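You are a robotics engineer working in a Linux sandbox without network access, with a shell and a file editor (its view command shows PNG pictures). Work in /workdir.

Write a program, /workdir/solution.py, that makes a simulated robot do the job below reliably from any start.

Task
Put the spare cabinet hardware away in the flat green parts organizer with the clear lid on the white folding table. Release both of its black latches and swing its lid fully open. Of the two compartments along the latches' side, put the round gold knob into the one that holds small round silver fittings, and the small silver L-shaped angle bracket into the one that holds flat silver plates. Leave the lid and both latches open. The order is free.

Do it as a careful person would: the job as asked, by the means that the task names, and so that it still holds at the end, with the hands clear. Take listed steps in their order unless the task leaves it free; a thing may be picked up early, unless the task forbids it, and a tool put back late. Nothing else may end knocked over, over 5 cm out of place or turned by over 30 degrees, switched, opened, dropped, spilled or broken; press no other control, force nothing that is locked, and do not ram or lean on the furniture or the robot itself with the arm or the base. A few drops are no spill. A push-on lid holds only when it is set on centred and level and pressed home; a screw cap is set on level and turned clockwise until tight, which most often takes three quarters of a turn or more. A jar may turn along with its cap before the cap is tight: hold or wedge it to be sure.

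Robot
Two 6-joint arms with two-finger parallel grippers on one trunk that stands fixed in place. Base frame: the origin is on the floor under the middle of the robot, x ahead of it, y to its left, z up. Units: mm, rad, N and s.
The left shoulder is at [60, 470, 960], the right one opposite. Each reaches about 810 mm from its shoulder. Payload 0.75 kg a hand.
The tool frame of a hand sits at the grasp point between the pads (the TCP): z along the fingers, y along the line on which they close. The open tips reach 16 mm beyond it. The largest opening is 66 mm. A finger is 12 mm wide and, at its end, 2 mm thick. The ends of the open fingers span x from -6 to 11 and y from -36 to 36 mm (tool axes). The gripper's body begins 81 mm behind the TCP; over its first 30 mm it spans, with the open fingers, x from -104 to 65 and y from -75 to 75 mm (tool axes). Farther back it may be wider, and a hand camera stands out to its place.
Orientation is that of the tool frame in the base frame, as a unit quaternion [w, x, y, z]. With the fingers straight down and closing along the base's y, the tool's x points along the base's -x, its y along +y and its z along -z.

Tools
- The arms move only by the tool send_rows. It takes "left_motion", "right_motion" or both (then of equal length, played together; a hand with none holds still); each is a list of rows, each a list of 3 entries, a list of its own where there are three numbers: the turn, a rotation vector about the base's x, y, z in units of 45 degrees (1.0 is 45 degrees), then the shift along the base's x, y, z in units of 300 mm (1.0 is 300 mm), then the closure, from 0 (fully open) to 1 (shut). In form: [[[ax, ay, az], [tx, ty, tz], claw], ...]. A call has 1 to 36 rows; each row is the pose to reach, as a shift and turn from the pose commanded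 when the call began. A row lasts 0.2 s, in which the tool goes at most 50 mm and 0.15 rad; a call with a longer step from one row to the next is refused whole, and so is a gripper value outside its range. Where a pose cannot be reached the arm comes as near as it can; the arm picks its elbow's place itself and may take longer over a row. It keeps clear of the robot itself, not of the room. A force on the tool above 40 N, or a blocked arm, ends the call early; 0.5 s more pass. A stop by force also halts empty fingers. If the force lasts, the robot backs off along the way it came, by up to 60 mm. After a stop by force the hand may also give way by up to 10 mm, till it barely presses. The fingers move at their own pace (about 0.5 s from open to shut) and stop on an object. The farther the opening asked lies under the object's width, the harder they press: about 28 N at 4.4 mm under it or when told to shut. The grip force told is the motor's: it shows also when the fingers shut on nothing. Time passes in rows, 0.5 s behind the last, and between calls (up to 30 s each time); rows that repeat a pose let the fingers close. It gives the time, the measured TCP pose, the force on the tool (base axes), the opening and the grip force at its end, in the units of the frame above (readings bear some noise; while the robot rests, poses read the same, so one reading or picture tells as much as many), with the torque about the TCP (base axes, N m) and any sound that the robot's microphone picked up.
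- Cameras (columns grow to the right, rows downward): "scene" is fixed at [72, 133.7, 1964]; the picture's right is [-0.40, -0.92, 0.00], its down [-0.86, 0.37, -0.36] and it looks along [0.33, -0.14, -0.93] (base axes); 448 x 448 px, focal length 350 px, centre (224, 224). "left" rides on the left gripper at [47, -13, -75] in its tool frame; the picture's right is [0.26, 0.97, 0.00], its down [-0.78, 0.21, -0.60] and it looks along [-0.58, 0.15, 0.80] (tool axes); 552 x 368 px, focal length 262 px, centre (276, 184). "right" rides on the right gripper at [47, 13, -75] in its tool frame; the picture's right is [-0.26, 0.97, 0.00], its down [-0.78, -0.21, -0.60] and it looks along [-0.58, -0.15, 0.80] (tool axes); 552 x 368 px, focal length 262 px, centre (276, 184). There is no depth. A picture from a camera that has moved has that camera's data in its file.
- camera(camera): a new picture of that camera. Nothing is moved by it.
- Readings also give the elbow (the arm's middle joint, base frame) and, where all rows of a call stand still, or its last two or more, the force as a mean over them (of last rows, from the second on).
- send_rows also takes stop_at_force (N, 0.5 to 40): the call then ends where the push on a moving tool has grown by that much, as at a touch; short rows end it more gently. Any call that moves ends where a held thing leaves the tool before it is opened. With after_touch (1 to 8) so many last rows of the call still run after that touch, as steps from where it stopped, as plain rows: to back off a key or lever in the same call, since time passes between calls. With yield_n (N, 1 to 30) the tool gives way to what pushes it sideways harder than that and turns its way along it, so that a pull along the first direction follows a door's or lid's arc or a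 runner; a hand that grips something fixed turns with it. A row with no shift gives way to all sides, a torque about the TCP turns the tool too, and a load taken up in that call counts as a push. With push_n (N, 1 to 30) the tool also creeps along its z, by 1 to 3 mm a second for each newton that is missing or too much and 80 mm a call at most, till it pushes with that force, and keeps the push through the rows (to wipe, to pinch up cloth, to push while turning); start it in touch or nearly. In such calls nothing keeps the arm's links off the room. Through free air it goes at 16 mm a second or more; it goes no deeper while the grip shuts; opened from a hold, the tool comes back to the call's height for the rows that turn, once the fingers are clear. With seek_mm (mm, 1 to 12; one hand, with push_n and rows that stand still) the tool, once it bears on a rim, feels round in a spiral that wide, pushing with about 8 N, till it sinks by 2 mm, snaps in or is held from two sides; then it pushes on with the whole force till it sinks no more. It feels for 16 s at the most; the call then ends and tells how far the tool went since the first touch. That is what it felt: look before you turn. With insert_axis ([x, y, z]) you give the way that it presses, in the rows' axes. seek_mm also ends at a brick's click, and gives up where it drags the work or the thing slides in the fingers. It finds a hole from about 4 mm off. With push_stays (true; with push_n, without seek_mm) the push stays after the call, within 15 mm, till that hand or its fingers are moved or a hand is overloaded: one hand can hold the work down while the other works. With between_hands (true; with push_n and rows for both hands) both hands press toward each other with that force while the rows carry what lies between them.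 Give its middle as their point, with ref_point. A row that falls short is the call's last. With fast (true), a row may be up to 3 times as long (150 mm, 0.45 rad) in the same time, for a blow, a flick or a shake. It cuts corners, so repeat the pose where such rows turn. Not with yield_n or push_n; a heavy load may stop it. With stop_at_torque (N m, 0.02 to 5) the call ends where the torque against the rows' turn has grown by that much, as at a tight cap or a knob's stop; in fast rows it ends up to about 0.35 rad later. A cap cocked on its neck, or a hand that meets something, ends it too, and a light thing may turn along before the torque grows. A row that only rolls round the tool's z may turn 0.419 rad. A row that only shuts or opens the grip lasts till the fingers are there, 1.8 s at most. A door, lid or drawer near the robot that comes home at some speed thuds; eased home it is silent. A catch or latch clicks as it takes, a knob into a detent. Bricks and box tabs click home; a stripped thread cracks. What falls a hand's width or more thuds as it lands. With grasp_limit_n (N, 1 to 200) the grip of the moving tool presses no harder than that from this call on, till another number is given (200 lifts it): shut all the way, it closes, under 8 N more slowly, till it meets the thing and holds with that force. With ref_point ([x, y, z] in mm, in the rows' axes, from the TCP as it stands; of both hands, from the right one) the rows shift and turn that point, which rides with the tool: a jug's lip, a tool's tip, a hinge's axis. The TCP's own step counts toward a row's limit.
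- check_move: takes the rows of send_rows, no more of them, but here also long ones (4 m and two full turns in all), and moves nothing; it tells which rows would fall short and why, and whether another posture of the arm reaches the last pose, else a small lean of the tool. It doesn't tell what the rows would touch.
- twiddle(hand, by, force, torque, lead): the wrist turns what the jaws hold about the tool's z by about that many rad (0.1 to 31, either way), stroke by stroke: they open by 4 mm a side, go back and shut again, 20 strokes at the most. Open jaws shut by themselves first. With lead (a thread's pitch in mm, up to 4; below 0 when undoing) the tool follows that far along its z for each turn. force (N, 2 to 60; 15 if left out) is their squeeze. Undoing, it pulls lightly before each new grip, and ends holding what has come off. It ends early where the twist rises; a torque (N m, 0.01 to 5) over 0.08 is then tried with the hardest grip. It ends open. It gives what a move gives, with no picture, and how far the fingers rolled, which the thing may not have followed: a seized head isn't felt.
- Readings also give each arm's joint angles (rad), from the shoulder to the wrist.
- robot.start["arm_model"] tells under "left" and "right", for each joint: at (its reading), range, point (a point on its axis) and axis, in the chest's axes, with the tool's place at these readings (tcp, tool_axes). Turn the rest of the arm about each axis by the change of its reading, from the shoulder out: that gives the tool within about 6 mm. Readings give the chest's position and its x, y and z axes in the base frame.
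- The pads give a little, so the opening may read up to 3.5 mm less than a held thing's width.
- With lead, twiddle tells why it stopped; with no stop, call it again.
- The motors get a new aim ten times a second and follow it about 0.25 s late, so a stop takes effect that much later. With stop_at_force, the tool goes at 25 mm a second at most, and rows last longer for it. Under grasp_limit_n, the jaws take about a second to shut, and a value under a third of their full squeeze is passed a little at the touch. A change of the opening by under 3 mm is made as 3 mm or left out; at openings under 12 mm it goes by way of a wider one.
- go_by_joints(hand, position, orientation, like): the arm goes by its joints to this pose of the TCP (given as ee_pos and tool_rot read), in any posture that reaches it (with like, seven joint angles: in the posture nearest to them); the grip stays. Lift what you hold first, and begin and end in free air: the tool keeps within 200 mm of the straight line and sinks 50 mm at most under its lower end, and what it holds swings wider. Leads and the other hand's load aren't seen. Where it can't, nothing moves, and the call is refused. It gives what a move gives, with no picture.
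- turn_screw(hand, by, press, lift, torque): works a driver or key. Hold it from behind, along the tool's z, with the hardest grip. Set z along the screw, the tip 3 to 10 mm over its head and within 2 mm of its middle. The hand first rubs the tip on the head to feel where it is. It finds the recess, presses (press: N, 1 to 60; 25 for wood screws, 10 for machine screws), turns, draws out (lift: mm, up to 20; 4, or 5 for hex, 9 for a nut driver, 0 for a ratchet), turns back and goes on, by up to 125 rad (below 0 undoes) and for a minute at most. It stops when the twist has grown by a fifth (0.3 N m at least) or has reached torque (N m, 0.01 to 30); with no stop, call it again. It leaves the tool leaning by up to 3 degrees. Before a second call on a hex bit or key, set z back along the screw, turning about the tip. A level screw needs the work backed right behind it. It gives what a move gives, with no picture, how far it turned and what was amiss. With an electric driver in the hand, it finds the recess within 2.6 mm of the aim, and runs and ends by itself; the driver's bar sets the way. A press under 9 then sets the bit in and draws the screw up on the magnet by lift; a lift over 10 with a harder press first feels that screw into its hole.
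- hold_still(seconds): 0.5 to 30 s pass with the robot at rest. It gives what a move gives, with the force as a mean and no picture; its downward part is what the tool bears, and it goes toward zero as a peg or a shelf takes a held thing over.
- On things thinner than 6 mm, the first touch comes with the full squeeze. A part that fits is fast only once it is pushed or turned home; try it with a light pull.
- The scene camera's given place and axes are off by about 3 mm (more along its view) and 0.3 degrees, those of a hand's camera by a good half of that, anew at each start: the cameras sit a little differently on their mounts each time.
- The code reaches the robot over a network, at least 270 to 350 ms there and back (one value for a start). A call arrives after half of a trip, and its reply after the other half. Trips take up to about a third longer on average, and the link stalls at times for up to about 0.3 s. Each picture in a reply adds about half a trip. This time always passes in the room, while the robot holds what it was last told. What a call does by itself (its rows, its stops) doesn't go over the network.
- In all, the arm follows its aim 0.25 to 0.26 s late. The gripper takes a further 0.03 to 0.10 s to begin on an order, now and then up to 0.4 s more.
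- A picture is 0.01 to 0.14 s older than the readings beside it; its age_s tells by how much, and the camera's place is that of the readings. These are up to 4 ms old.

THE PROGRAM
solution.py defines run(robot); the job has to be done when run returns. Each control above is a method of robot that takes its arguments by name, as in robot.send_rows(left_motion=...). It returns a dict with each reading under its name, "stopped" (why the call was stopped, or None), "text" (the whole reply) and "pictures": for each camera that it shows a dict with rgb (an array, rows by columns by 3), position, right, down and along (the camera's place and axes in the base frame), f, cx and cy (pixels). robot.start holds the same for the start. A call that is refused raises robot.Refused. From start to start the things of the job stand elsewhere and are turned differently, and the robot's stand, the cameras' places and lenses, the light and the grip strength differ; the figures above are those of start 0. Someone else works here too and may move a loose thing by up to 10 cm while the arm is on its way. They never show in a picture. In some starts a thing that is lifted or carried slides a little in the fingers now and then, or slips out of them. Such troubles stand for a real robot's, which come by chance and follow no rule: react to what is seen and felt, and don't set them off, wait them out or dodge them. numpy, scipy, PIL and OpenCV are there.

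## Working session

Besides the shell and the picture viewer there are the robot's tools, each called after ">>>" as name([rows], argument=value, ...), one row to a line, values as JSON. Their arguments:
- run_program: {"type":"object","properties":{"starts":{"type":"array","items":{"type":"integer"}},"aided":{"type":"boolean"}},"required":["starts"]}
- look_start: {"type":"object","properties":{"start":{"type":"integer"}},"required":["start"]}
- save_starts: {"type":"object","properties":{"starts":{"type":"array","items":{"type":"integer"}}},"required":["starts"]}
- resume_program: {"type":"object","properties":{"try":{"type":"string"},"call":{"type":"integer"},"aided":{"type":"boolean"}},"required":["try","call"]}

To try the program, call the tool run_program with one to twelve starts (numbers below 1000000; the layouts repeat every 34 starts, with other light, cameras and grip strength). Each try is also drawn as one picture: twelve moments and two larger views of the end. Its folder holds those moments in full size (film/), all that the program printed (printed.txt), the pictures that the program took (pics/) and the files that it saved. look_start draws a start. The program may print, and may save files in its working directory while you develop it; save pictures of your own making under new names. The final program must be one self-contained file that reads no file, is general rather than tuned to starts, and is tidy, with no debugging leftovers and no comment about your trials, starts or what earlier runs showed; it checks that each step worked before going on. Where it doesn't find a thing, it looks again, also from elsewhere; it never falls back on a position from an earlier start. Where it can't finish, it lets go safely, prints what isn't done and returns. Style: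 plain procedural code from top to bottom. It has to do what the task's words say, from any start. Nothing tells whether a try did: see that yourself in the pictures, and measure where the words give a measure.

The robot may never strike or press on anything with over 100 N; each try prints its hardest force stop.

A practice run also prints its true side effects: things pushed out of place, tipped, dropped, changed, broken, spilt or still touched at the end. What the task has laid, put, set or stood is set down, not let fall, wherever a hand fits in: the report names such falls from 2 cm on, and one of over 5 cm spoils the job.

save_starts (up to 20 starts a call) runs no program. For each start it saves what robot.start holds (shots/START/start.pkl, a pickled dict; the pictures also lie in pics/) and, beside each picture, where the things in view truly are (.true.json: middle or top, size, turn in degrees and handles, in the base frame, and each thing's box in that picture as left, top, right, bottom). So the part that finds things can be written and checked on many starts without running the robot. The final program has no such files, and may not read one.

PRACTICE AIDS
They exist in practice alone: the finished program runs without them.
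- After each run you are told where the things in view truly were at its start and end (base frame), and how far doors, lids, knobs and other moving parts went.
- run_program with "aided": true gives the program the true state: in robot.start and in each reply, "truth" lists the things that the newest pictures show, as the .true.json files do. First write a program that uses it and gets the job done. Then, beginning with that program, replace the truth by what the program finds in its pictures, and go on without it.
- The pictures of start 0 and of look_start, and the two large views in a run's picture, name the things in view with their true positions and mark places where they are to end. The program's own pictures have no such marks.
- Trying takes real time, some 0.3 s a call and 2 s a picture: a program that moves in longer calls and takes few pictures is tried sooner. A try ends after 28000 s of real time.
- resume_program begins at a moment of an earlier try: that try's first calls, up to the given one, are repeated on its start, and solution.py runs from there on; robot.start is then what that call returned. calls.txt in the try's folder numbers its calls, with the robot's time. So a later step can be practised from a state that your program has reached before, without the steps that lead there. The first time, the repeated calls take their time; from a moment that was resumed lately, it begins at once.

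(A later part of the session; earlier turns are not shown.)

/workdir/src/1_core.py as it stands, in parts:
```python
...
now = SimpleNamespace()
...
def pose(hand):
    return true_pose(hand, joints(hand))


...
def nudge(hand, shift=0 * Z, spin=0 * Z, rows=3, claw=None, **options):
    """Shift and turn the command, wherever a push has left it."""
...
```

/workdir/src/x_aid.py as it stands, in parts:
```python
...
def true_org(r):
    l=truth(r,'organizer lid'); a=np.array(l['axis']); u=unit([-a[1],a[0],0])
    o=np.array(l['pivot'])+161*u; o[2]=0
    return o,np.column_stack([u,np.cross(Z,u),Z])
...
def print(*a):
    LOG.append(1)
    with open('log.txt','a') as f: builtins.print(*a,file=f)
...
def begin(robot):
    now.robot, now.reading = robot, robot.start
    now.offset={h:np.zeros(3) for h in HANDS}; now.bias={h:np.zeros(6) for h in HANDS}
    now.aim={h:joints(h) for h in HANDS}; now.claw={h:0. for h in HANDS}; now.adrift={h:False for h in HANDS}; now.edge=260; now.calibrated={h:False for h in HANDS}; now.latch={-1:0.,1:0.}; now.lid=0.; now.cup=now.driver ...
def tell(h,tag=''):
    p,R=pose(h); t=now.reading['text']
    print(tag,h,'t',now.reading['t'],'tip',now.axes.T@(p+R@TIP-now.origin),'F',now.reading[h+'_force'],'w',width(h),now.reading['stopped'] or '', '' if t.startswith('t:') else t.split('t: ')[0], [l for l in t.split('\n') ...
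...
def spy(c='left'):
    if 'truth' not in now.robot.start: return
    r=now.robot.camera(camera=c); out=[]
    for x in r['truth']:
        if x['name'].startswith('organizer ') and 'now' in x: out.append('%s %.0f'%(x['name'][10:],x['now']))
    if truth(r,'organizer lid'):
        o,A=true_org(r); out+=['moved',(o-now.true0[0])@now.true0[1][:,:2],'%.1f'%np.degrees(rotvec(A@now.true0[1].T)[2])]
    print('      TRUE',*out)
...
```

```bash
cd /workdir; for r in 005 006 007 008 009 010 011; do echo "-- $r"; cut -c1-210 runs/${r}_start1/printed.txt | head -48; done; ls runs/008_start1
```

```text
-- 005
UNREACHABLE [ 393.91   82.51 1123.01]
UNREACHABLE [ 391.27   81.18 1124.88]
UNREACHABLE [ 391.56   93.2  1126.01]
UNREACHABLE [ 482.75   12.15 1101.24]
UNREACHABLE [ 483.41   11.7  1102.45]
UNREACHABLE [ 491.74    2.6  1119.5 ]
UNREACHABLE [ 493.19    4.29 1121.83]
UNREACHABLE [ 497.92    9.35 1122.29]
UNREACHABLE [ 480.8     7.73 1113.05]
UNREACHABLE [ 457.45    2.99 1075.55]
UNREACHABLE [ 452.35   -0.08 1075.48]
UNREACHABLE [ 434.53    3.53 1074.21]
UNREACHABLE [ 432.16   -1.27 1075.24]
UNREACHABLE [ 430.37   -4.45 1073.82]
UNREACHABLE [ 452.17   -5.04 1074.86]
left to [ 341.   47. 1030.] err [ 0.2  2.7 -4. ] F [-14.5, 23.3, -11.0] w 0.0 
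left to [341.  47. 995.] err [ 0.3  0.3 -3.6] F [12.8, -18.7, 16.0] w 0.0 
left to [341.  47. 985.] err [0.2 0.5 6.3] F [11.1, -15.9, 19.9] w 0.0 
left to [340.  57. 985.] err [-1.1 -5.3  6.4] F [13.5, -24.0, 20.1] w 0.0 
135 [('left latch', 0.0), ('lid', -0.0), ('parts organizer', [412.0, -68.0, 916.0], -176.0)]
left to [340.  67. 985.] err [-2.  -5.1  6.4] F [12.4, -23.5, 19.2] w 0.0 
145 [('left latch', 0.0), ('lid', -0.0), ('parts organizer', [405.0, -61.0, 916.0], -178.0)]
left to [339.  77. 985.] err [-2.8 -6.4  6.3] F [12.0, -22.9, 18.9] w 0.0 
155 [('left latch', 0.0), ('lid', -0.0), ('parts organizer', [401.0, -54.0, 916.0], -179.0)]
left to [338.  87. 985.] err [-2.6 -6.4  6.4] F [11.6, -21.2, 19.2] w 0.0 
165 [('left latch', 0.0), ('lid', -0.0), ('parts organizer', [395.0, -47.0, 916.0], 178.0)]
left to [338.  97. 985.] err [-2.2 -7.3  6.4] F [10.9, -22.0, 18.0] w 0.0 
175 [('left latch', 0.0), ('lid', -0.0), ('parts organizer', [391.0, -40.0, 916.0], 176.0)]
left to [337. 107. 985.] err [-2.  -7.3  6.1] F [11.9, -20.8, 17.7] w 0.0 
185 [('left latch', 0.0), ('lid', -0.0), ('parts organizer', [385.0, -31.0, 916.0], 174.0)]
left to [336. 117. 982.] err [-1.6 -8.1  9.2] F [10.1, -20.9, 20.2] w 0.0 
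195 [('left latch', 0.0), ('lid', -0.0), ('parts organizer', [381.0, -24.0, 916.0], 173.0)]
left to [336. 127. 978.] err [-1.7 -9.2 13.3] F [10.9, -21.8, 23.0] w 0.0 
205 [('left latch', 0.0), ('lid', -0.0), ('parts organizer', [378.0, -16.0, 916.0], 171.0)]
left to [ 336.  122. 1040.] err [-1.   1.3 -4.8] F [-12.7, 15.4, -8.9] w 0.0 
[('left latch', 0.0), ('lid', -0.0), ('parts organizer', [377.0, -12.0, 916.0], 171.0)]
-- 006
left to [ 341.   52. 1040.] err [ 0.9 -3.3 -1. ] [-0.1 -0.4 -0.4] F [-4.1, 8.0, -10.7] w 0.0
left to [ 341.   52. 1005.] err [-0.3 -0.2 -5.7] [-0.1 -0.1 -1.1] F [-2.1, 2.9, -10.1] w 0.0
left to [341.  52. 995.] err [-0.1  0.  -2.8] [-0.3  0.2 -0.1] F [-14.4, 20.1, -9.0] w 0.0
left to [340.  58. 994.] err [-0.6 -1.8 -2.3] F [12.9, -23.3, 7.8] w 0.0
136 [('left latch', 0.0), ('lid', -0.0), ('parts organizer', [414.0, -71.0, 916.0], -176.0)]
left to [340.  64. 994.] err [-1.3 -0.2 -2.5] F [15.0, -24.1, 5.9] w 0.0
142 [('left latch', 0.0), ('lid', -0.0), ('parts organizer', [413.0, -69.0, 916.0], -176.0)]
left to [340.  70. 994.] err [-0.5 -1.5 -2.5] F [13.9, -23.1, 5.8] w 0.0
148 [('left latch', 0.0), ('lid', -0.0), ('parts organizer', [412.0, -65.0, 916.0], -177.0)]
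left to [339.  76. 994.] err [-1.3 -2.4 -2.4] F [14.2, -22.8, 5.8] w 0.0
154 [('left latch', 0.0), ('lid', -0.0), ('parts organizer', [410.0, -60.0, 916.0], -177.0)]
left to [339.  84. 994.] err [-2.5 -3.5 -2.6] F [12.1, -19.1, 3.3] w 0.0
162 [('left latch', 0.0), ('lid', -0.0), ('parts organizer', [408.0, -55.0, 916.0], -178.0)]
left to [338.  92. 994.] err [-0.8 -2.2 -2.1] F [13.1, -22.4, 4.6] w 0.0
170 [('left latch', 0.0), ('lid', -0.0), ('parts organizer', [406.0, -47.0, 916.0], -180.0)]
left to [337. 102. 992.] err [-1.2 -1.8 -0.7] F [12.9, -21.5, 6.4] w 0.0
180 [('left latch', 0.0), ('lid', -0.0), ('parts organizer', [404.0, -38.0, 916.0], 179.0)]
left to [337. 112. 988.] err [-1.  -3.   3.3] F [12.3, -20.8, 8.4] w 0.0
190 [('left latch', 0.0), ('lid', -0.0), ('parts organizer', [401.0, -31.0, 916.0], 178.0)]
left to [336. 122. 982.] err [-1.  -3.5  9.2] F [11.6, -20.6, 10.9] w 0.0
200 [('left latch', 0.0), ('lid', -0.0), ('parts organizer', [397.0, -23.0, 916.0], 176.0)]
left to [ 336.  122. 1040.] err [1.  0.8 1.6] F [-12.3, 15.0, -8.8] w 0.0
[('left latch', 0.0), ('lid', -0.0), ('parts organizer', [396.0, -20.0, 916.0], 176.0)]
-- 007
right to [ 260. -300. 1200.] err [-3.6 -0.4  3.6] F [7.0, 4.0, 9.9] w 65.9
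right to [ 369. -137. 1100.] err [-2.1 -1.   1.1] F [-15.4, -17.4, -15.0] w 65.9
right to [ 369. -137. 1005.] err [-1.8  0.8 -2.9] [-1.1  0.8 -0.8] [-1.3 -1.2 -3.1] F [13.5, 15.3, 3.6] w 65.9
stopped in row 7 (right hand): the force on the tool passed its limit at 40 N (the readings are from after the stop); the commanded pose is now the measured one
right to [ 369. -137.  970.] err [-0.3 -1.8 20.9] F [-3.7, -4.4, -0.7] w 65.9
left to [ 341.   52. 1040.] err [-0.6 -1.6  0.2] [ 1.1 -2.5  0.1] [-0.   3.5 -4. ] [ 0.1 -2.1  0.4] F [5.5, -7.2, -0.8] w 0.0
left to [ 341.   52. 1040.] err [-0.3 -1.9  0.8] [-1.5 -0.2  3.3] F [-16.2, 23.8, -12.9] w 0.0
left to [ 341.   52. 1005.] err [ 0.1 -1.7 18.4] [-0.7 -1.5 17.8] [-0.3  0.3 19.2] [ 3.7 -2.5 17.8] F [-2.2, 6.0, 37.6] w 0.0
stopped in row 7 (left hand): the force on the tool passed its limit at 40 N (the readings are from after the stop) (hand on the other arm); the commanded pose is now the measured one
left to [341.  52. 995.] err [ 4.4 -3.4 26.1] [ 0.5 -1.7 26.5] [ 0.2 -1.6 26.3] [-0.1 -1.3 25.6] F [8.5, -13.4, 22.3] w 0.0
left to [340.  58. 994.] err [ 3.7 -8.8 42.1] F [11.3, -18.8, 7.7] w 0.0
136 [('left latch', 0.0), ('right latch', 0.0), ('lid', -0.0), ('parts organizer', [414.0, -71.0, 916.0], -176.0)] 1.7733359336853027
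left to [340.  64. 994.] err [ 2.3 -5.  43.7] F [5.7, -9.3, 1.1] w 0.0
left to [340.  70. 994.] err [ 4.  -6.9 43.9] F [10.1, -15.7, 7.0] w 0.0
left to [339.  76. 994.] err [ 2.1 -4.4 49.1] F [7.7, -11.3, 7.3] w 0.0
154 [('left latch', 0.0), ('right latch', 0.0), ('lid', -0.0), ('parts organizer', [414.0, -71.0, 916.0], -176.0)] 1.6178460121154785
left to [339.  84. 994.] err [ 3.6 -6.3 47. ] F [5.4, -6.9, 3.3] w 0.0
left to [338.  92. 994.] err [ 2.5 -5.  50.8] F [7.0, -10.5, 5.8] w 0.0
left to [337. 102. 992.] err [ 4.2 -7.  47.1] F [8.1, -13.0, 6.8] w 0.0
180 [('left latch', 0.0), ('right latch', 0.0), ('lid', -0.0), ('parts organizer', [414.0, -71.0, 916.0], -176.0)] 2.1041829586029053
left to [337. 112. 988.] err [ 2.9 -7.3 50. ] F [7.0, -9.1, 5.7] w 0.0
left to [336. 122. 982.] err [ 1.4 -6.6 52.2] F [5.6, -9.2, 7.9] w 0.0
left to [335. 132. 976.] err [ 2.7 -4.4 56.9] F [0.6, -1.0, 4.7] w 0.0
210 [('left latch', 0.0), ('right latch', 0.0), ('lid', -0.0), ('parts organizer', [414.0, -71.0, 916.0], -176.0)] 1.695268154144287
left to [ 335.  132. 1040.] err [ 2.7 -6.4 60.8] F [-12.4, 15.0, -12.3] w 0.0
[('left latch', 0.0), ('right latch', 0.0), ('lid', -0.0), ('parts organizer', [414.0, -71.0, 916.0], -176.0)] 1.7924892902374268
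UNREACHABLE [ 470.52   60.83 1040.  ]
UNREACHABLE [ 470.52   60.83 1005.  ]
UNREACHABLE [470.52  60.83 995.  ]
UNREACHABLE [470.1   66.81 994.  ]
136 [('left latch', 0.0), ('right latch', 0.0), ('lid', -0.0), ('parts organizer', [414.0, -71.0, 916.0], -176.0)] 2.587482213973999
UNREACHABLE [469.68  72.8  994.  ]
UNREACHABLE [469.26  78.78 994.  ]
UNREACHABLE [468.85  84.77 994.  ]
154 [('left latch', 0.0), ('right latch', 0.0), ('lid', -0.0), ('parts organizer', [414.0, -71.0, 916.0], -176.0)] 2.518217086791992
left to [468.  93. 994.] err [ 1.6 -4.7 57.4] F [-12.1, 10.0, -5.4] w 0.0
left to [468. 101. 994.] err [  2.4 -12.6  57.3] F [-11.1, 8.1, -4.0] w 0.0
left to [467. 111. 992.] err [  3.1 -23.   70.9] F [-6.6, 5.7, -1.3] w 0.0
180 [('left latch', 0.0), ('right latch', 0.0), ('lid', -0.0), ('parts organizer', [414.0, -71.0, 916.0], -176.0)] 1.4806432723999023
left to [466. 121. 988.] err [  3.7 -33.1  75.9] F [-2.0, 0.8, 1.8] w 0.0
left to [466. 131. 982.] err [  5.5 -44.1  80.6] F [0.1, -0.3, 0.8] w 0.0
left to [465. 141. 976.] err [  6.1 -53.8  87. ] F [-3.5, 2.3, -2.3] w 0.0
210 [('left latch', 0.0), ('right latch', 0.0), ('lid', -0.0), ('parts organizer', [414.0, -71.0, 916.0], -176.0)] 1.6719999313354492
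left to [ 465.  141. 1040.] err [  6.6 -54.2  23.5] F [1.7, -0.8, -0.2] w 0.0
[('left latch', 0.0), ('right latch', 0.0), ('lid', -0.0), ('parts organizer', [414.0, -71.0, 916.0], -176.0)] 1.4116437435150146
right to [ 369. -137. 1100.] err [ 1.3 -0.9  7.4] F [-16.1, -16.0, -12.5] w 65.9
right to [ 260. -300. 1200.] err [-1.2 -1.6  9.2] F [6.8, 6.6, 13.6] w 65.9
-- 008
right to [ 260. -300. 1200.] err [-3.8  0.   3.1] F [6.5, 3.2, 7.7] w 65.9
right to [ 369. -137. 1100.] err [-2.1 -0.9  0.6] F [-15.2, -17.8, -15.0] w 65.9
right to [ 369. -137.  995.] err [-0.7  0.1 -3.4] F [2.5, 2.4, 11.2] w 65.9
t: 10.2
left_ee_pos: [300.1, 470.0, 1157.3]
left_tool_rot: [-0.004, 0.0, 1.0, 0.003]
left_force: [0.9, 0.9, 0.1]
left_mean force: [0.59, 0.5, 0.55]
left_torque: [-0.03, 0.0, -0.05]
left_width: 65.9
left_grip_force: 0.0
left_joint angles: [0.003, -0.335, 0.0, 1.587, -0.005, 1.901, 0.002]
left_elbow: [17.0, 470.0, 1263.1]
right_ee_pos: [369.0, -136.6, 990.9]
right_tool_rot: [0.003, 0.681, 0.732, -0.005]
right_force: [5.3, 5.6, 18.7]
right_mean force: [7.05, 8.26, 18.07]
right_still pressing with: 12
right_torque: [-0.18, -0.07, -0.08]
right_width: 65.1
right_grip_force: 0.0
right_joint angles: [0.826, 0.347, 0.0, 1.328, -0.005, 1.475, 2.323]
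right_elbow: [166.9, -353.8, 1222.0]
right joints allow a turn about the tool's z of: [0.698, -5.236]
chest position: [-0.4, -0.0, 960.0]
chest axes: [[1.0, 0.0, 0.0003], [0.0, 1.0, 0.0], [-0.0003, 0.0, 1.0]]
left to [ 341.   52. 1040.] err [-1.  -3.2 -1.9] F [-13.9, 22.1, -10.3] w 0.0
left to [ 341.   52. 1005.] err [ 0.8  0.  -6. ] [-0.2  0.3 -0.8] F [-2.5, 2.8, -9.8] w 0.0
left to [341.  52. 994.] err [ 0.2 -0.4 -0.3] F [13.5, -19.8, 6.1] w 0.0
left to [339.  72. 994.] err [-2.1 -7.1 -2.1] F [15.2, -27.5, 3.3] w 0.0
150 [('left latch', 0.0), ('right latch', 0.1), ('lid', -0.0), ('parts organizer', [413.0, -67.0, 916.0], -176.0)]
stopped in row 5 (left hand): the force on the tool passed its limit at 40 N (the readings are from after the stop); the commanded pose is now the measured one
left to [339.  82. 994.] err [-5.4 -9.5 -1. ] F [-5.7, 9.2, -4.3] w 0.0
160 [('left latch', 0.0), ('right latch', 0.0), ('lid', -0.0), ('parts organizer', [410.0, -60.0, 916.0], -176.0)]
left to [338.  92. 994.] err [ 1.  -2.2  3.8] F [14.0, -20.5, 5.6] w 0.0
170 [('left latch', 0.0), ('right latch', 0.0), ('lid', -0.0), ('parts organizer', [408.0, -53.0, 916.0], -177.0)]
left to [337. 107. 991.] err [ 1.6 -4.4  5.3] F [12.2, -18.4, 4.8] w 0.0
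185 [('left latch', 0.0), ('right latch', 0.0), ('lid', -0.0), ('parts organizer', [408.0, -53.0, 916.0], -177.0)]
left to [336. 127. 979.] err [ 0.1 -1.8  9.5] F [9.9, -13.4, 4.5] w 0.0
205 [('left latch', 0.0), ('right latch', 0.0), ('lid', -0.0), ('parts organizer', [408.0, -54.0, 916.0], -177.0)]
left to [ 335.  132. 1040.] err [-0.1 -2.4  9.1] F [-1.9, 0.2, -9.2] w 0.0
left to [ 467.   62. 1039.] err [ 0.5 -1.6  5.8] F [-22.3, 24.3, -12.4] w 0.0
left to [ 467.   62. 1004.] err [ 2.  -1.3 -1.5] [-0.3  0.7 -1.1] F [16.4, -18.7, 3.1] w 0.0
left to [467.  62. 993.] err [ 2.2 -0.6  0.2] [ 0.3  1.1 -0.5] [-0.7  0.8 -0.4] F [9.4, -9.8, 0.2] w 0.0
left to [466.  82. 993.] err [ 1.9 -2.4 -0.4] F [21.1, -22.2, 6.4] w 0.0
150 [('left latch', 0.0), ('right latch', 0.0), ('lid', -0.0), ('parts organizer', [408.0, -54.0, 916.0], -177.0)]
left to [465.  92. 993.] err [ 1.5 -3.3  0.5] F [20.0, -22.4, 5.7] w 0.0
160 [('left latch', 0.0), ('right latch', 0.0), ('lid', -0.0), ('parts organizer', [408.0, -54.0, 916.0], -177.0)]
-- 009
left to [ 338.   87. 1000.] err [-1.2 -0.5 -4. ] [0.  0.7 0.6] F [-1.5, 1.8, -8.4] w 58.8
left to [338.  87. 980.] err [ 0.4  0.7 -0.8] F [2.1, -4.2, 11.5] w 58.8
39.6
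left to [338.  89. 980.] err [-0.3 -1.9 -3.3] F [15.0, -23.0, 4.0] w 39.6
3 [3.1, 3.6, 20.8] [369.4, -136.4, 990.5] [('left latch', 0.0), ('right latch', 0.1), ('lid', -0.0), ('parts organizer', [415.0, -71.0, 916.0], -176.0)]
left to [338.  92. 979.] err [-0.7 -4.  -2.7] F [17.0, -25.7, 4.2] w 39.6
6 [2.8, 4.0, 21.0] [369.3, -136.0, 990.6] [('left latch', 0.0), ('right latch', 0.1), ('lid', -0.0), ('parts organizer', [414.0, -70.0, 916.0], -176.0)]
left to [338.  95. 978.] err [-1.5 -5.6 -1.9] F [15.8, -26.9, 4.1] w 39.6
9 [3.8, 5.1, 19.9] [368.9, -135.1, 990.6] [('left latch', 0.0), ('right latch', 0.1), ('lid', -0.0), ('parts organizer', [414.0, -69.0, 916.0], -176.0)]
left to [338.  98. 977.] err [-2.5 -6.6 -1.2] F [15.5, -29.2, 2.2] w 39.6
12 [2.6, 5.3, 20.9] [368.2, -133.6, 990.5] [('left latch', 0.0), ('right latch', 0.1), ('lid', -0.0), ('parts organizer', [413.0, -68.0, 916.0], -175.0)]
left to [337. 100. 976.] err [-3.6 -7.7 -0.2] F [16.1, -28.6, 3.8] w 38.9
15 [2.4, 4.5, 17.5] [368.0, -132.5, 990.4] [('left latch', 0.0), ('right latch', 0.1), ('lid', -0.0), ('parts organizer', [412.0, -66.0, 916.0], -175.0)]
left to [337. 105. 974.] err [ -3.7 -10.6   1.7] F [15.5, -29.8, 4.5] w 38.5
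20 [3.8, 8.1, 21.7] [367.4, -131.7, 990.5] [('left latch', 0.0), ('right latch', 0.1), ('lid', -0.0), ('parts organizer', [412.0, -65.0, 916.0], -175.0)]
left to [337. 113. 969.] err [ -6.8 -13.3   6.6] F [15.2, -33.0, 6.1] w 38.5
30 [4.0, 11.7, 21.6] [364.8, -127.6, 990.5] [('left latch', 0.0), ('right latch', 0.2), ('lid', -0.0), ('parts organizer', [409.0, -60.0, 916.0], -175.0)]
stopped in row 9 (left hand): the held thing left the tool; the commanded pose is now the measured one
left to [336. 123. 959.] err [ -5.8 -14.3  10.1] F [-4.9, 4.5, 0.6] w 23.7
45 [4.7, 11.6, 23.5] [365.6, -128.7, 990.2] [('left latch', 0.0), ('right latch', 0.0), ('lid', -0.0), ('parts organizer', [409.0, -61.0, 916.0], -175.0)]
left to [ 336.  122. 1040.] err [ 0.9 -1.1  8. ] F [-12.2, 16.1, -9.2] w 59.6
[('left latch', 0.0), ('right latch', 0.0), ('lid', -0.0), ('parts organizer', [410.0, -62.0, 916.0], -175.0)]
-- 010
left to [338.  96. 992.] err [-1.8  1.  -3.7] [-2.  -1.  -1.1] F [-1.1, 1.8, -10.0] w 55.9
left to [339.  83. 976.] err [ 4.2  3.  11.4] [ 5.9  1.6 10.9] F [-0.6, 16.1, 26.4] w 55.1
40.3 23.2
2 [346.4  85.8 984.8] [-1.8, 9.6, 14.8] 40.3 [4.9, -0.8, 22.1] [372.3, -140.9, 990.4] 
4 [345.4  91.2 974. ] [6.6, 2.2, 11.1] 39.6 [3.6, -1.0, 21.0] [372.2, -140.5, 990.4] [('left latch', 0.0), ('right latch', -0.0), ('lid', -0.0), ('parts organizer', [416.0, -75.0, 916.0], -176.0)]
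6 [340.9  93.4 966.8] [3.8, 1.1, 7.8] 23.3 [3.0, -1.1, 21.1] [371.2, -138.8, 990.4] 
8 [337.6  97.3 963.5] [2.1, -3.6, 6.7] 22.9 [2.6, 1.5, 22.3] [369.7, -136.8, 990.6] [('left latch', 0.0), ('right latch', 0.1), ('lid', -0.0), ('parts organizer', [413.0, -71.0, 916.0], -175.0)]
stopped in row 1 (left hand): the held thing left the tool; the commanded pose is now the measured one
10 [333.2 107.9 950.5] [-2.8, 2.5, -1.7] 0.0 [2.2, 3.1, 23.3] [368.6, -135.2, 990.4] 
left to [ 336.  122. 1040.] err [ 0.4 -2.3  9.6] F [-2.0, -0.3, -10.0] w 58.8
[('left latch', 0.0), ('right latch', 0.0), ('lid', -0.0), ('parts organizer', [410.0, -68.0, 916.0], -174.0)]
-- 011
left to [338.  89. 995.] err [-1.4 -0.  -3.8] [ 0.4  0.4 -0.7] F [-11.1, 13.6, -5.7] w 65.9
left to [338.  89. 979.] err [ 0.7 -0.2  8.4] F [7.6, -5.5, 21.3] w 65.1
3 [133.19  64.39 977.51] [3.5, -8.0, 10.3] 65.9 [1.8, 3.6, 24.0] [369.2, -136.6, 990.5] 
6 [143.83  66.15 977.64] [1.5, -6.4, 10.9] 65.9 [2.8, 3.0, 24.7] [368.8, -135.5, 990.5] 
8 [150.36  67.68 977.24] [-1.4, -4.0, 6.3] 66.2 [2.0, 3.9, 23.5] [368.7, -134.6, 990.3] [('left latch', 0.0), ('right latch', 0.1), ('lid', -0.0), ('parts organizer', [413.0, -68.0, 916.0], -176.0)]
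10 [155.09  69.72 977.19] [2.8, -13.8, 9.3] 66.2 [0.6, 5.0, 20.7] [367.0, -130.9, 990.5] 
12 [159.69  71.92 977.11] [-1.2, -7.5, 3.3] 66.2 [4.2, 11.3, 24.7] [364.9, -126.6, 990.4] [('left latch', 0.0), ('right latch', 0.2), ('lid', -0.0), ('parts organizer', [409.0, -59.0, 916.0], -175.0)]
14 [166.4   73.89 976.92] [-4.8, -8.9, 4.3] 66.2 [1.3, 16.8, 23.6] [360.8, -122.1, 990.6] 
16 [168.13  73.94 976.87] [7.2, -27.7, 10.8] 66.2 [2.5, 17.9, 24.6] [360.5, -120.6, 990.6] [('left latch', 0.0), ('right latch', 0.3), ('lid', -0.0), ('parts organizer', [405.0, -52.0, 916.0], -176.0)]
18 [176.74  74.78 976.73] [2.1, -18.7, 6.1] 66.2 [0.7, 17.6, 23.5] [356.4, -116.0, 990.7] 
20 [182.58  75.17 976.66] [5.8, -27.1, 8.9] 66.2 [0.1, 19.6, 25.1] [354.7, -114.5, 990.6] [('left latch', 0.0), ('right latch', 0.6), ('lid', -0.0), ('parts organizer', [399.0, -40.0, 916.0], -178.0)]
22 [211.37  67.32 965.53] [3.6, -5.2, 5.1] 65.9 [-1.5, 13.4, 26.9] [358.3, -118.9, 990.4] 
24 [218.4   67.99 964.66] [1.8, -3.3, 3.0] 65.9 [-0.6, 15.0, 26.3] [358.3, -119.0, 990.4] [('left latch', 0.0), ('right latch', 47.3), ('lid', -0.0), ('parts organizer', [403.0, -45.0, 916.0], -178.0)]
26 [224.03  67.92 962.24] [3.9, -6.4, -2.2] 65.9 [-0.9, 15.7, 26.8] [358.3, -119.1, 990.4] 
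28 [227.6   68.1  959.73] [5.8, -11.6, -3.3] 66.2 [0.0, 16.0, 26.2] [358.1, -119.1, 990.5] [('left latch', 0.0), ('right latch', 60.0), ('lid', -0.0), ('parts organizer', [403.0, -45.0, 916.0], -178.0)]
left to [ 329.  175. 1034.] err [3.1 1.6 2.2] F [-2.3, 2.2, -8.5] w 65.9
[('left latch', 0.0), ('right latch', 59.6), ('lid', -0.0), ('parts organizer', [403.0, -48.0, 916.0], -177.0)]
calls.txt
film
film.png
l1_-65.pkl
l1_-65.png
l1_65.pkl
l1_65.png
l2_-65.pkl
l2_-65.png
l2_65.pkl
l2_65.png
l3_-65.pkl
l3_-65.png
l3_65.pkl
l3_65.png
l4_-65.pkl
l4_-65.png
l4_65.pkl
l4_65.png
l5_-65.pkl
l5_-65.png
l5_65.pkl
l5_65.png
pics
printed.txt
s1.pkl
s1.png
solution.py
t0.pkl
t0.png
t1.pkl
t1.png
t10.pkl
t10.png
t20.pkl
t20.png
t30.pkl
t30.png
t4.pkl
t4.png
t99.pkl
t99.png
```

```bash
cd /workdir; cut -c1-150 runs/017_start25/calls.txt | tail -16; cat > dev/e18.py <<'E'

def run(robot):
    begin(robot); h='right'
    r=robot.camera(camera='scene'); now.true0=true_org(r); now.origin,now.axes=now.true0
    now.claw[h]=1-48/66; way=now.axes[:,0]
    pressing = dict(push_n=17, push_stays=True, insert_axis=[0, 0, -1])
    tell(h,'start')
    for o in (24,14,4):
        nudge(h,-4*way,claw=1-o/66,**pressing); tell(h,o); spy(h)
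    nudge(h,30*Z); tell(h); spy(h)
    nudge(h,30*Z); tell(h); spy(h)
    builtins.print(open('log.txt').read())
E
./mk e18
```

```text
30 37.8 s camera
31 43.8 s send_rows
32 44.1 s camera
33 44.9 s camera
34 46.7 s send_rows
35 48.9 s send_rows
36 50.3 s send_rows
37 50.7 s camera
38 52.2 s send_rows
39 52.5 s camera
40 54.1 s send_rows
41 54.4 s camera
42 55.8 s send_rows
43 56.8 s go_by_joints
44 58.4 s send_rows
45 58.7 s camera
```

>>> resume_program(try="017_start25", call=40, aided=true)

```text
start 25: the program ran to its end; ended at 64 s after 11 calls; force stops 0; side effects: organizer was pushed out of place; organizer left latch is still touched; picture: runs/018_start25/film.png
truly, at the start (base frame, mm): organizer left latch middle [233.0, -51.0, 957.0], turned to 0.0 degrees (shut 0.0, open 60.0); organizer right latch middle [231.0, -181.0, 957.0], turned to 0.0 degrees (shut 0.0, open 60.0); organizer lid middle [390.0, -119.0, 970.0], turned to -0.0 degrees (shut 0.0, open 105.0); brass cabinet knob middle [405.0, 52.0, 893.0], turned -142.0 degrees; angle bracket middle [312.0, 73.0, 900.0], turned 115.0 degrees; impact driver middle [380.0, -450.0, 1018.0], turned 10.0 degrees; impact driver chuck middle [459.0, -436.0, 1071.0], turned to 0.0 degrees (shut 0.0, open 360.0); impact driver battery middle [385.0, -449.0, 908.0], turned 10.0 degrees; plinth clip pack middle [400.0, 440.0, 896.0], turned 0.0 degrees; green parts cup middle [320.0, 310.0, 935.0], turned -90.0 degrees; lid middle [550.0, -640.0, 1120.0], turned -90.0 degrees; cam fitting middle [305.0, 325.0, 890.0], turned -95.0 degrees; cam fitting middle [335.0, 325.0, 890.0], turned -93.0 degrees; twist drill bit middle [300.0, -620.0, 884.0], turned -90.0 degrees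; cam fitting middle [304.0, 296.0, 890.0], turned -88.0 degrees; cam fitting middle [336.0, 294.0, 890.0], turned -93.0 degrees
truly, at the end (base frame, mm): organizer left latch middle [247.0, -52.0, 986.0], turned to 22.7 degrees (shut 0.0, open 60.0); organizer right latch middle [231.0, -183.0, 978.0], turned to 60.0 degrees (shut 0.0, open 60.0); organizer lid middle [418.0, -116.0, 988.0], turned to -0.0 degrees (shut 0.0, open 105.0); brass cabinet knob middle [405.0, 52.0, 893.0], turned -142.0 degrees; angle bracket middle [312.0, 73.0, 900.0], turned 115.0 degrees; organizer's front left compartment top [336.0, -62.0, 907.0], turned -88.0 degrees; hinge mounting plate middle [305.0, -37.0, 914.0], turned -90.0 degrees; hinge mounting plate middle [307.0, -85.0, 915.0], turned -88.0 degrees; hinge mounting plate middle [368.0, -37.0, 908.0], turned -85.0 degrees; hinge mounting plate middle [369.0, -85.0, 910.0], turned -91.0 degrees; parts organizer middle [411.0, -118.0, 934.0], turned -90.0 degrees; door damper middle [459.0, -56.0, 903.0], turned -86.0 degrees; cup hinge middle [350.0, 150.0, 888.0], turned -30.0 degrees; door damper middle [523.0, -56.0, 897.0], turned -88.0 degrees; carpenter pencil middle [317.0, 230.0, 883.0], turned 0.0 degrees; hinge leaflet middle [520.0, 105.0, 880.0], its own corners [[434.0, 140.0, 880.0], [461.0, 34.0, 880.0], [606.0, 70.0, 880.0], [579.0, 176.0, 881.0]], 100% lying open
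truly, parts that move: organizer left latch turns from 0 (shut) to 60 (open) degrees: 0 at the start, 0 to 26 on the way, 22.7 at the end; organizer right latch turns from 0 (shut) to 60 (open) degrees: 0 at the start, 0 to 60 on the way, 60 at the end; organizer lid turns from 0 (shut) to 105 (open) degrees: -0 at the start, -0 to -0 on the way, -0 at the end; impact driver chuck turns from 0 (shut) to 360 (open) degrees: 0 at the start, 0 to 0 on the way, 0 at the end
start right t 54.1 tip [148.8 -65.4 973.5] F [7.1, 16.3, 25.5] w 31.6   
24 right t 56.0 tip [151.4 -64.5 973.6] F [3.0, 5.4, 25.3] w 23.2   
      TRUE left latch 23 right latch 60 lid -0 moved [1.  1.6] 0.6
14 right t 57.9 tip [152.9 -64.6 973.8] F [-6.0, -10.2, 18.9] w 14.6   
      TRUE left latch 20 right latch 60 lid -0 moved [1.  0.6] 0.6
4 right t 59.8 tip [156.7 -65.  975.3] F [-12.3, -13.3, 23.0] w 4.6   
      TRUE left latch 18 right latch 60 lid -0 moved [1. 0.] 0.0
 right t 61.7 tip [152.7 -63.6 977.3] F [-11.0, -16.4, -9.7] w 3.5   
      TRUE left latch 17 right latch 60 lid -0 moved [-5.  -0.9] 1.1
 right t 63.6 tip [ 147.6  -62.1 1004.8] F [-8.6, -17.1, -13.3] w 3.0   
      TRUE left latch 23 right latch 60 lid -0 moved [-11.    1.6] 1.7
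```

```bash
cd /workdir; ls runs/018_start25/pics/*.png; python - <<'E'
import glob,numpy as np,cv2
from PIL import Image
fs=['runs/017_start25/pics/020_right.png','runs/017_start25/pics/045_right.png','runs/017_start25/pics/054_right.png']+sorted(glob.glob('runs/018_start25/pics/*right.png'))[-3:-2]+['runs/017_start2/pics/023_right.png','runs/017_start2/pics/030_right.png']
ims=[]
for f in fs:
    im=np.array(Image.open(f).convert('RGB')).astype(float)[40:220,130:350]
    im=np.clip(255*(im/140)**0.7,0,255).astype('uint8'); ims.append(cv2.resize(im,None,fx=2.2,fy=2.2,interpolation=cv2.INTER_CUBIC))
Image.fromarray(np.vstack([np.hstack(ims[:3]),np.hstack(ims[3:])])).save('dev/m.png')
E
```

```text
runs/018_start25/pics/051_scene.png
runs/018_start25/pics/053_right.png
runs/018_start25/pics/055_right.png
runs/018_start25/pics/058_right.png
runs/018_start25/pics/060_right.png
runs/018_start25/pics/062_right.png
```

View /workdir/dev/m.png

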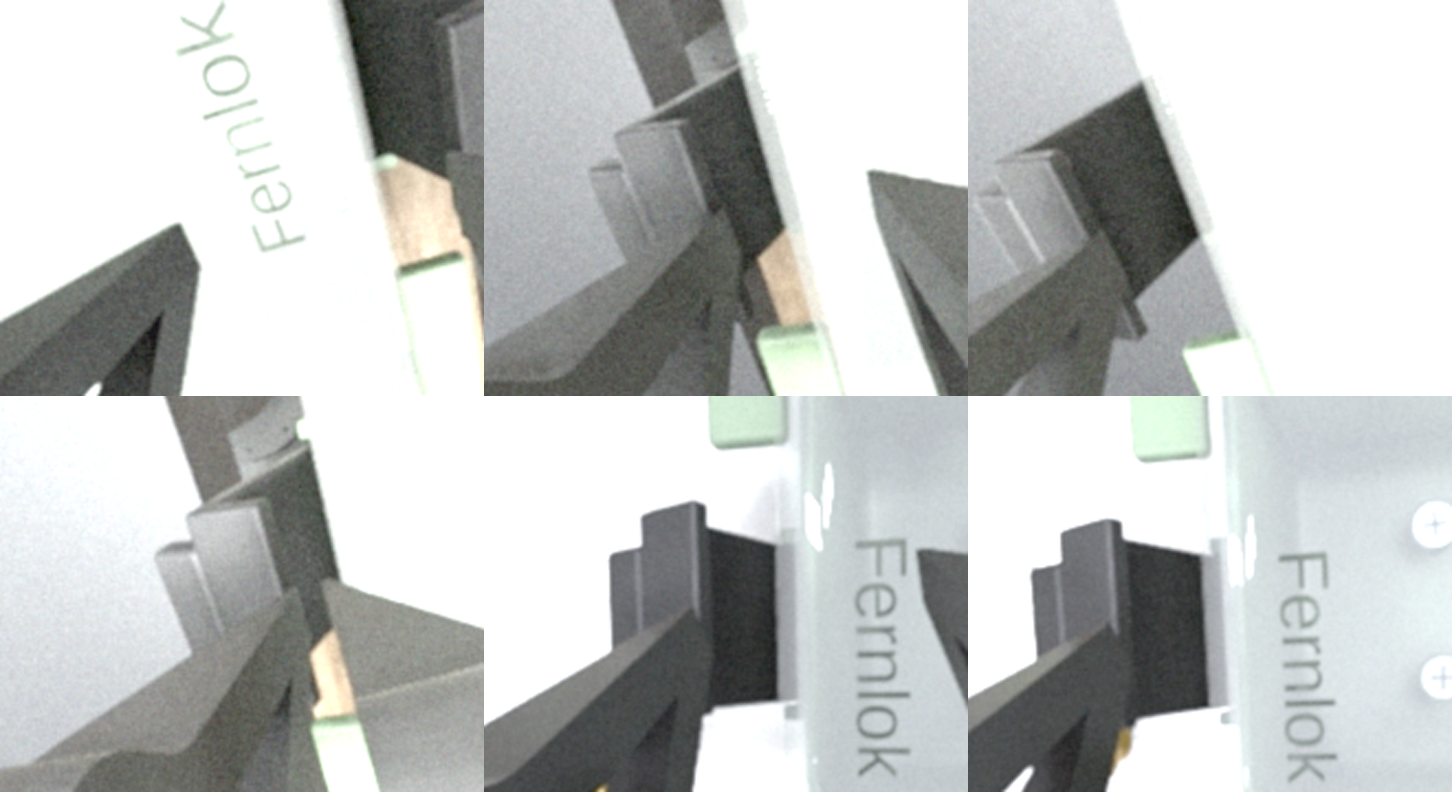

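```bash
cd /workdir; cat > dev/e18.py <<'E'

def run(robot):
    begin(robot); h='right'
    r=robot.camera(camera='scene'); now.true0=true_org(r); now.origin,now.axes=now.true0
    now.claw[h]=1-31/66; way=now.axes[:,0]
    pressing = dict(push_n=17, push_stays=True, insert_axis=[0, 0, -1])
    lean = lambda: abs(np.degrees(pose(h)[1][2, 1]))
    tell(h,'start %.1f'%lean())
    for o in range(4):
        spin=np.radians(7)*np.cross(way,Z)
        nudge(h,np.cross(spin,15*way+15*Z),spin,**pressing); tell(h,'%.1f'%lean()); spy(h)
    nudge(h,30*Z); tell(h); spy(h)
    nudge(h,30*Z); tell(h); spy(h)
    builtins.print(open('log.txt').read())
E
./mk e18
```

```text
(no output)
```

>>> resume_program(try="017_start25", call=40, aided=true)

```text
start 25: the program ran to its end; ended at 67 s after 13 calls; force stops 0; side effects: none; picture: runs/019_start25/film.png
truly, at the start (base frame, mm): organizer left latch middle [233.0, -51.0, 957.0], turned to 0.0 degrees (shut 0.0, open 60.0); organizer right latch middle [231.0, -181.0, 957.0], turned to 0.0 degrees (shut 0.0, open 60.0); organizer lid middle [390.0, -119.0, 970.0], turned to -0.0 degrees (shut 0.0, open 105.0); brass cabinet knob middle [405.0, 52.0, 893.0], turned -142.0 degrees; angle bracket middle [312.0, 73.0, 900.0], turned 115.0 degrees; impact driver middle [380.0, -450.0, 1018.0], turned 10.0 degrees; impact driver chuck middle [459.0, -436.0, 1071.0], turned to 0.0 degrees (shut 0.0, open 360.0); impact driver battery middle [385.0, -449.0, 908.0], turned 10.0 degrees; plinth clip pack middle [400.0, 440.0, 896.0], turned 0.0 degrees; green parts cup middle [320.0, 310.0, 935.0], turned -90.0 degrees; lid middle [550.0, -640.0, 1120.0], turned -90.0 degrees; cam fitting middle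 [305.0, 325.0, 890.0], turned -95.0 degrees; cam fitting middle [335.0, 325.0, 890.0], turned -93.0 degrees; twist drill bit middle [300.0, -620.0, 884.0], turned -90.0 degrees; cam fitting middle [304.0, 296.0, 890.0], turned -88.0 degrees; cam fitting middle [336.0, 294.0, 890.0], turned -93.0 degrees
truly, at the end (base frame, mm): organizer left latch middle [240.0, -52.0, 957.0], turned to 4.2 degrees (shut 0.0, open 60.0); organizer right latch middle [214.0, -182.0, 941.0], turned to 60.0 degrees (shut 0.0, open 60.0); organizer lid middle [400.0, -118.0, 970.0], turned to -0.0 degrees (shut 0.0, open 105.0); brass cabinet knob middle [405.0, 52.0, 893.0], turned -142.0 degrees; organizer's front right compartment top [325.0, -174.0, 884.0], turned -88.0 degrees; angle bracket middle [312.0, 73.0, 900.0], turned 115.0 degrees; hinge mounting plate middle [295.0, -35.0, 889.0], turned -91.0 degrees; hinge mounting plate middle [295.0, -84.0, 889.0], turned -88.0 degrees; hinge mounting plate middle [357.0, -36.0, 889.0], turned -86.0 degrees; hinge mounting plate middle [358.0, -84.0, 889.0], turned -91.0 degrees; parts organizer middle [398.0, -118.0, 916.0], turned -90.0 degrees; cup hinge middle [350.0, 150.0, 888.0], turned -30.0 degrees; carpenter pencil middle [317.0, 230.0, 883.0], turned 0.0 degrees; hinge leaflet middle [520.0, 105.0, 880.0], its own corners [[434.0, 140.0, 880.0], [461.0, 34.0, 880.0], [606.0, 70.0, 880.0], [579.0, 176.0, 881.0]], 100% lying open; folding table middle [544.0, -100.0, 440.0], turned -91.0 degrees; plinth clip pack middle [400.0, 440.0, 896.0], turned 0.0 degrees
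truly, parts that move: organizer left latch turns from 0 (shut) to 60 (open) degrees: 0 at the start, 0 to 26 on the way, 4.2 at the end; organizer right latch turns from 0 (shut) to 60 (open) degrees: 0 at the start, 0 to 60 on the way, 60 at the end; organizer lid turns from 0 (shut) to 105 (open) degrees: -0 at the start, -0 to -0 on the way, -0 at the end; impact driver chuck turns from 0 (shut) to 360 (open) degrees: 0 at the start, 0 to 0 on the way, 0 at the end
start 1.0 right t 54.1 tip [148.8 -65.4 973.5] F [7.1, 16.3, 25.5] w 31.6   
5.9 right t 56.5 tip [144.3 -61.7 973.2] F [-0.5, -2.1, 18.9] w 21.6   
      TRUE left latch 15 right latch 60 lid -0 moved [-0.   1.6] 0.6
11.4 right t 58.4 tip [141.4 -58.5 972.4] F [-3.7, -7.0, 19.9] w 12.7   
      TRUE left latch 5 right latch 60 lid -0 moved [-0.   3.2] 1.1
22.5 right t 60.3 tip [152.5 -60.9 976.8] F [-0.7, -13.3, 25.8] w 30.0   
      TRUE left latch 4 right latch 60 lid -0 moved [4.  1.7] 0.6
29.2 right t 62.2 tip [152.1 -60.6 976.7] F [-4.5, -19.1, 22.3] w 29.7   
      TRUE left latch 4 right latch 60 lid -0 moved [4.  1.7] 0.6
 right t 64.1 tip [157.7 -59.8 977.8] F [-11.0, -17.0, -3.5] w 31.1   
      TRUE left latch 4 right latch 60 lid -0 moved [5.  1.7] 0.6
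 right t 66.0 tip [ 157.3  -60.3 1006.8] F [-13.3, -18.6, -6.8] w 31.1   
      TRUE left latch 4 right latch 60 lid -0 moved [5.  1.7] 0.6
```

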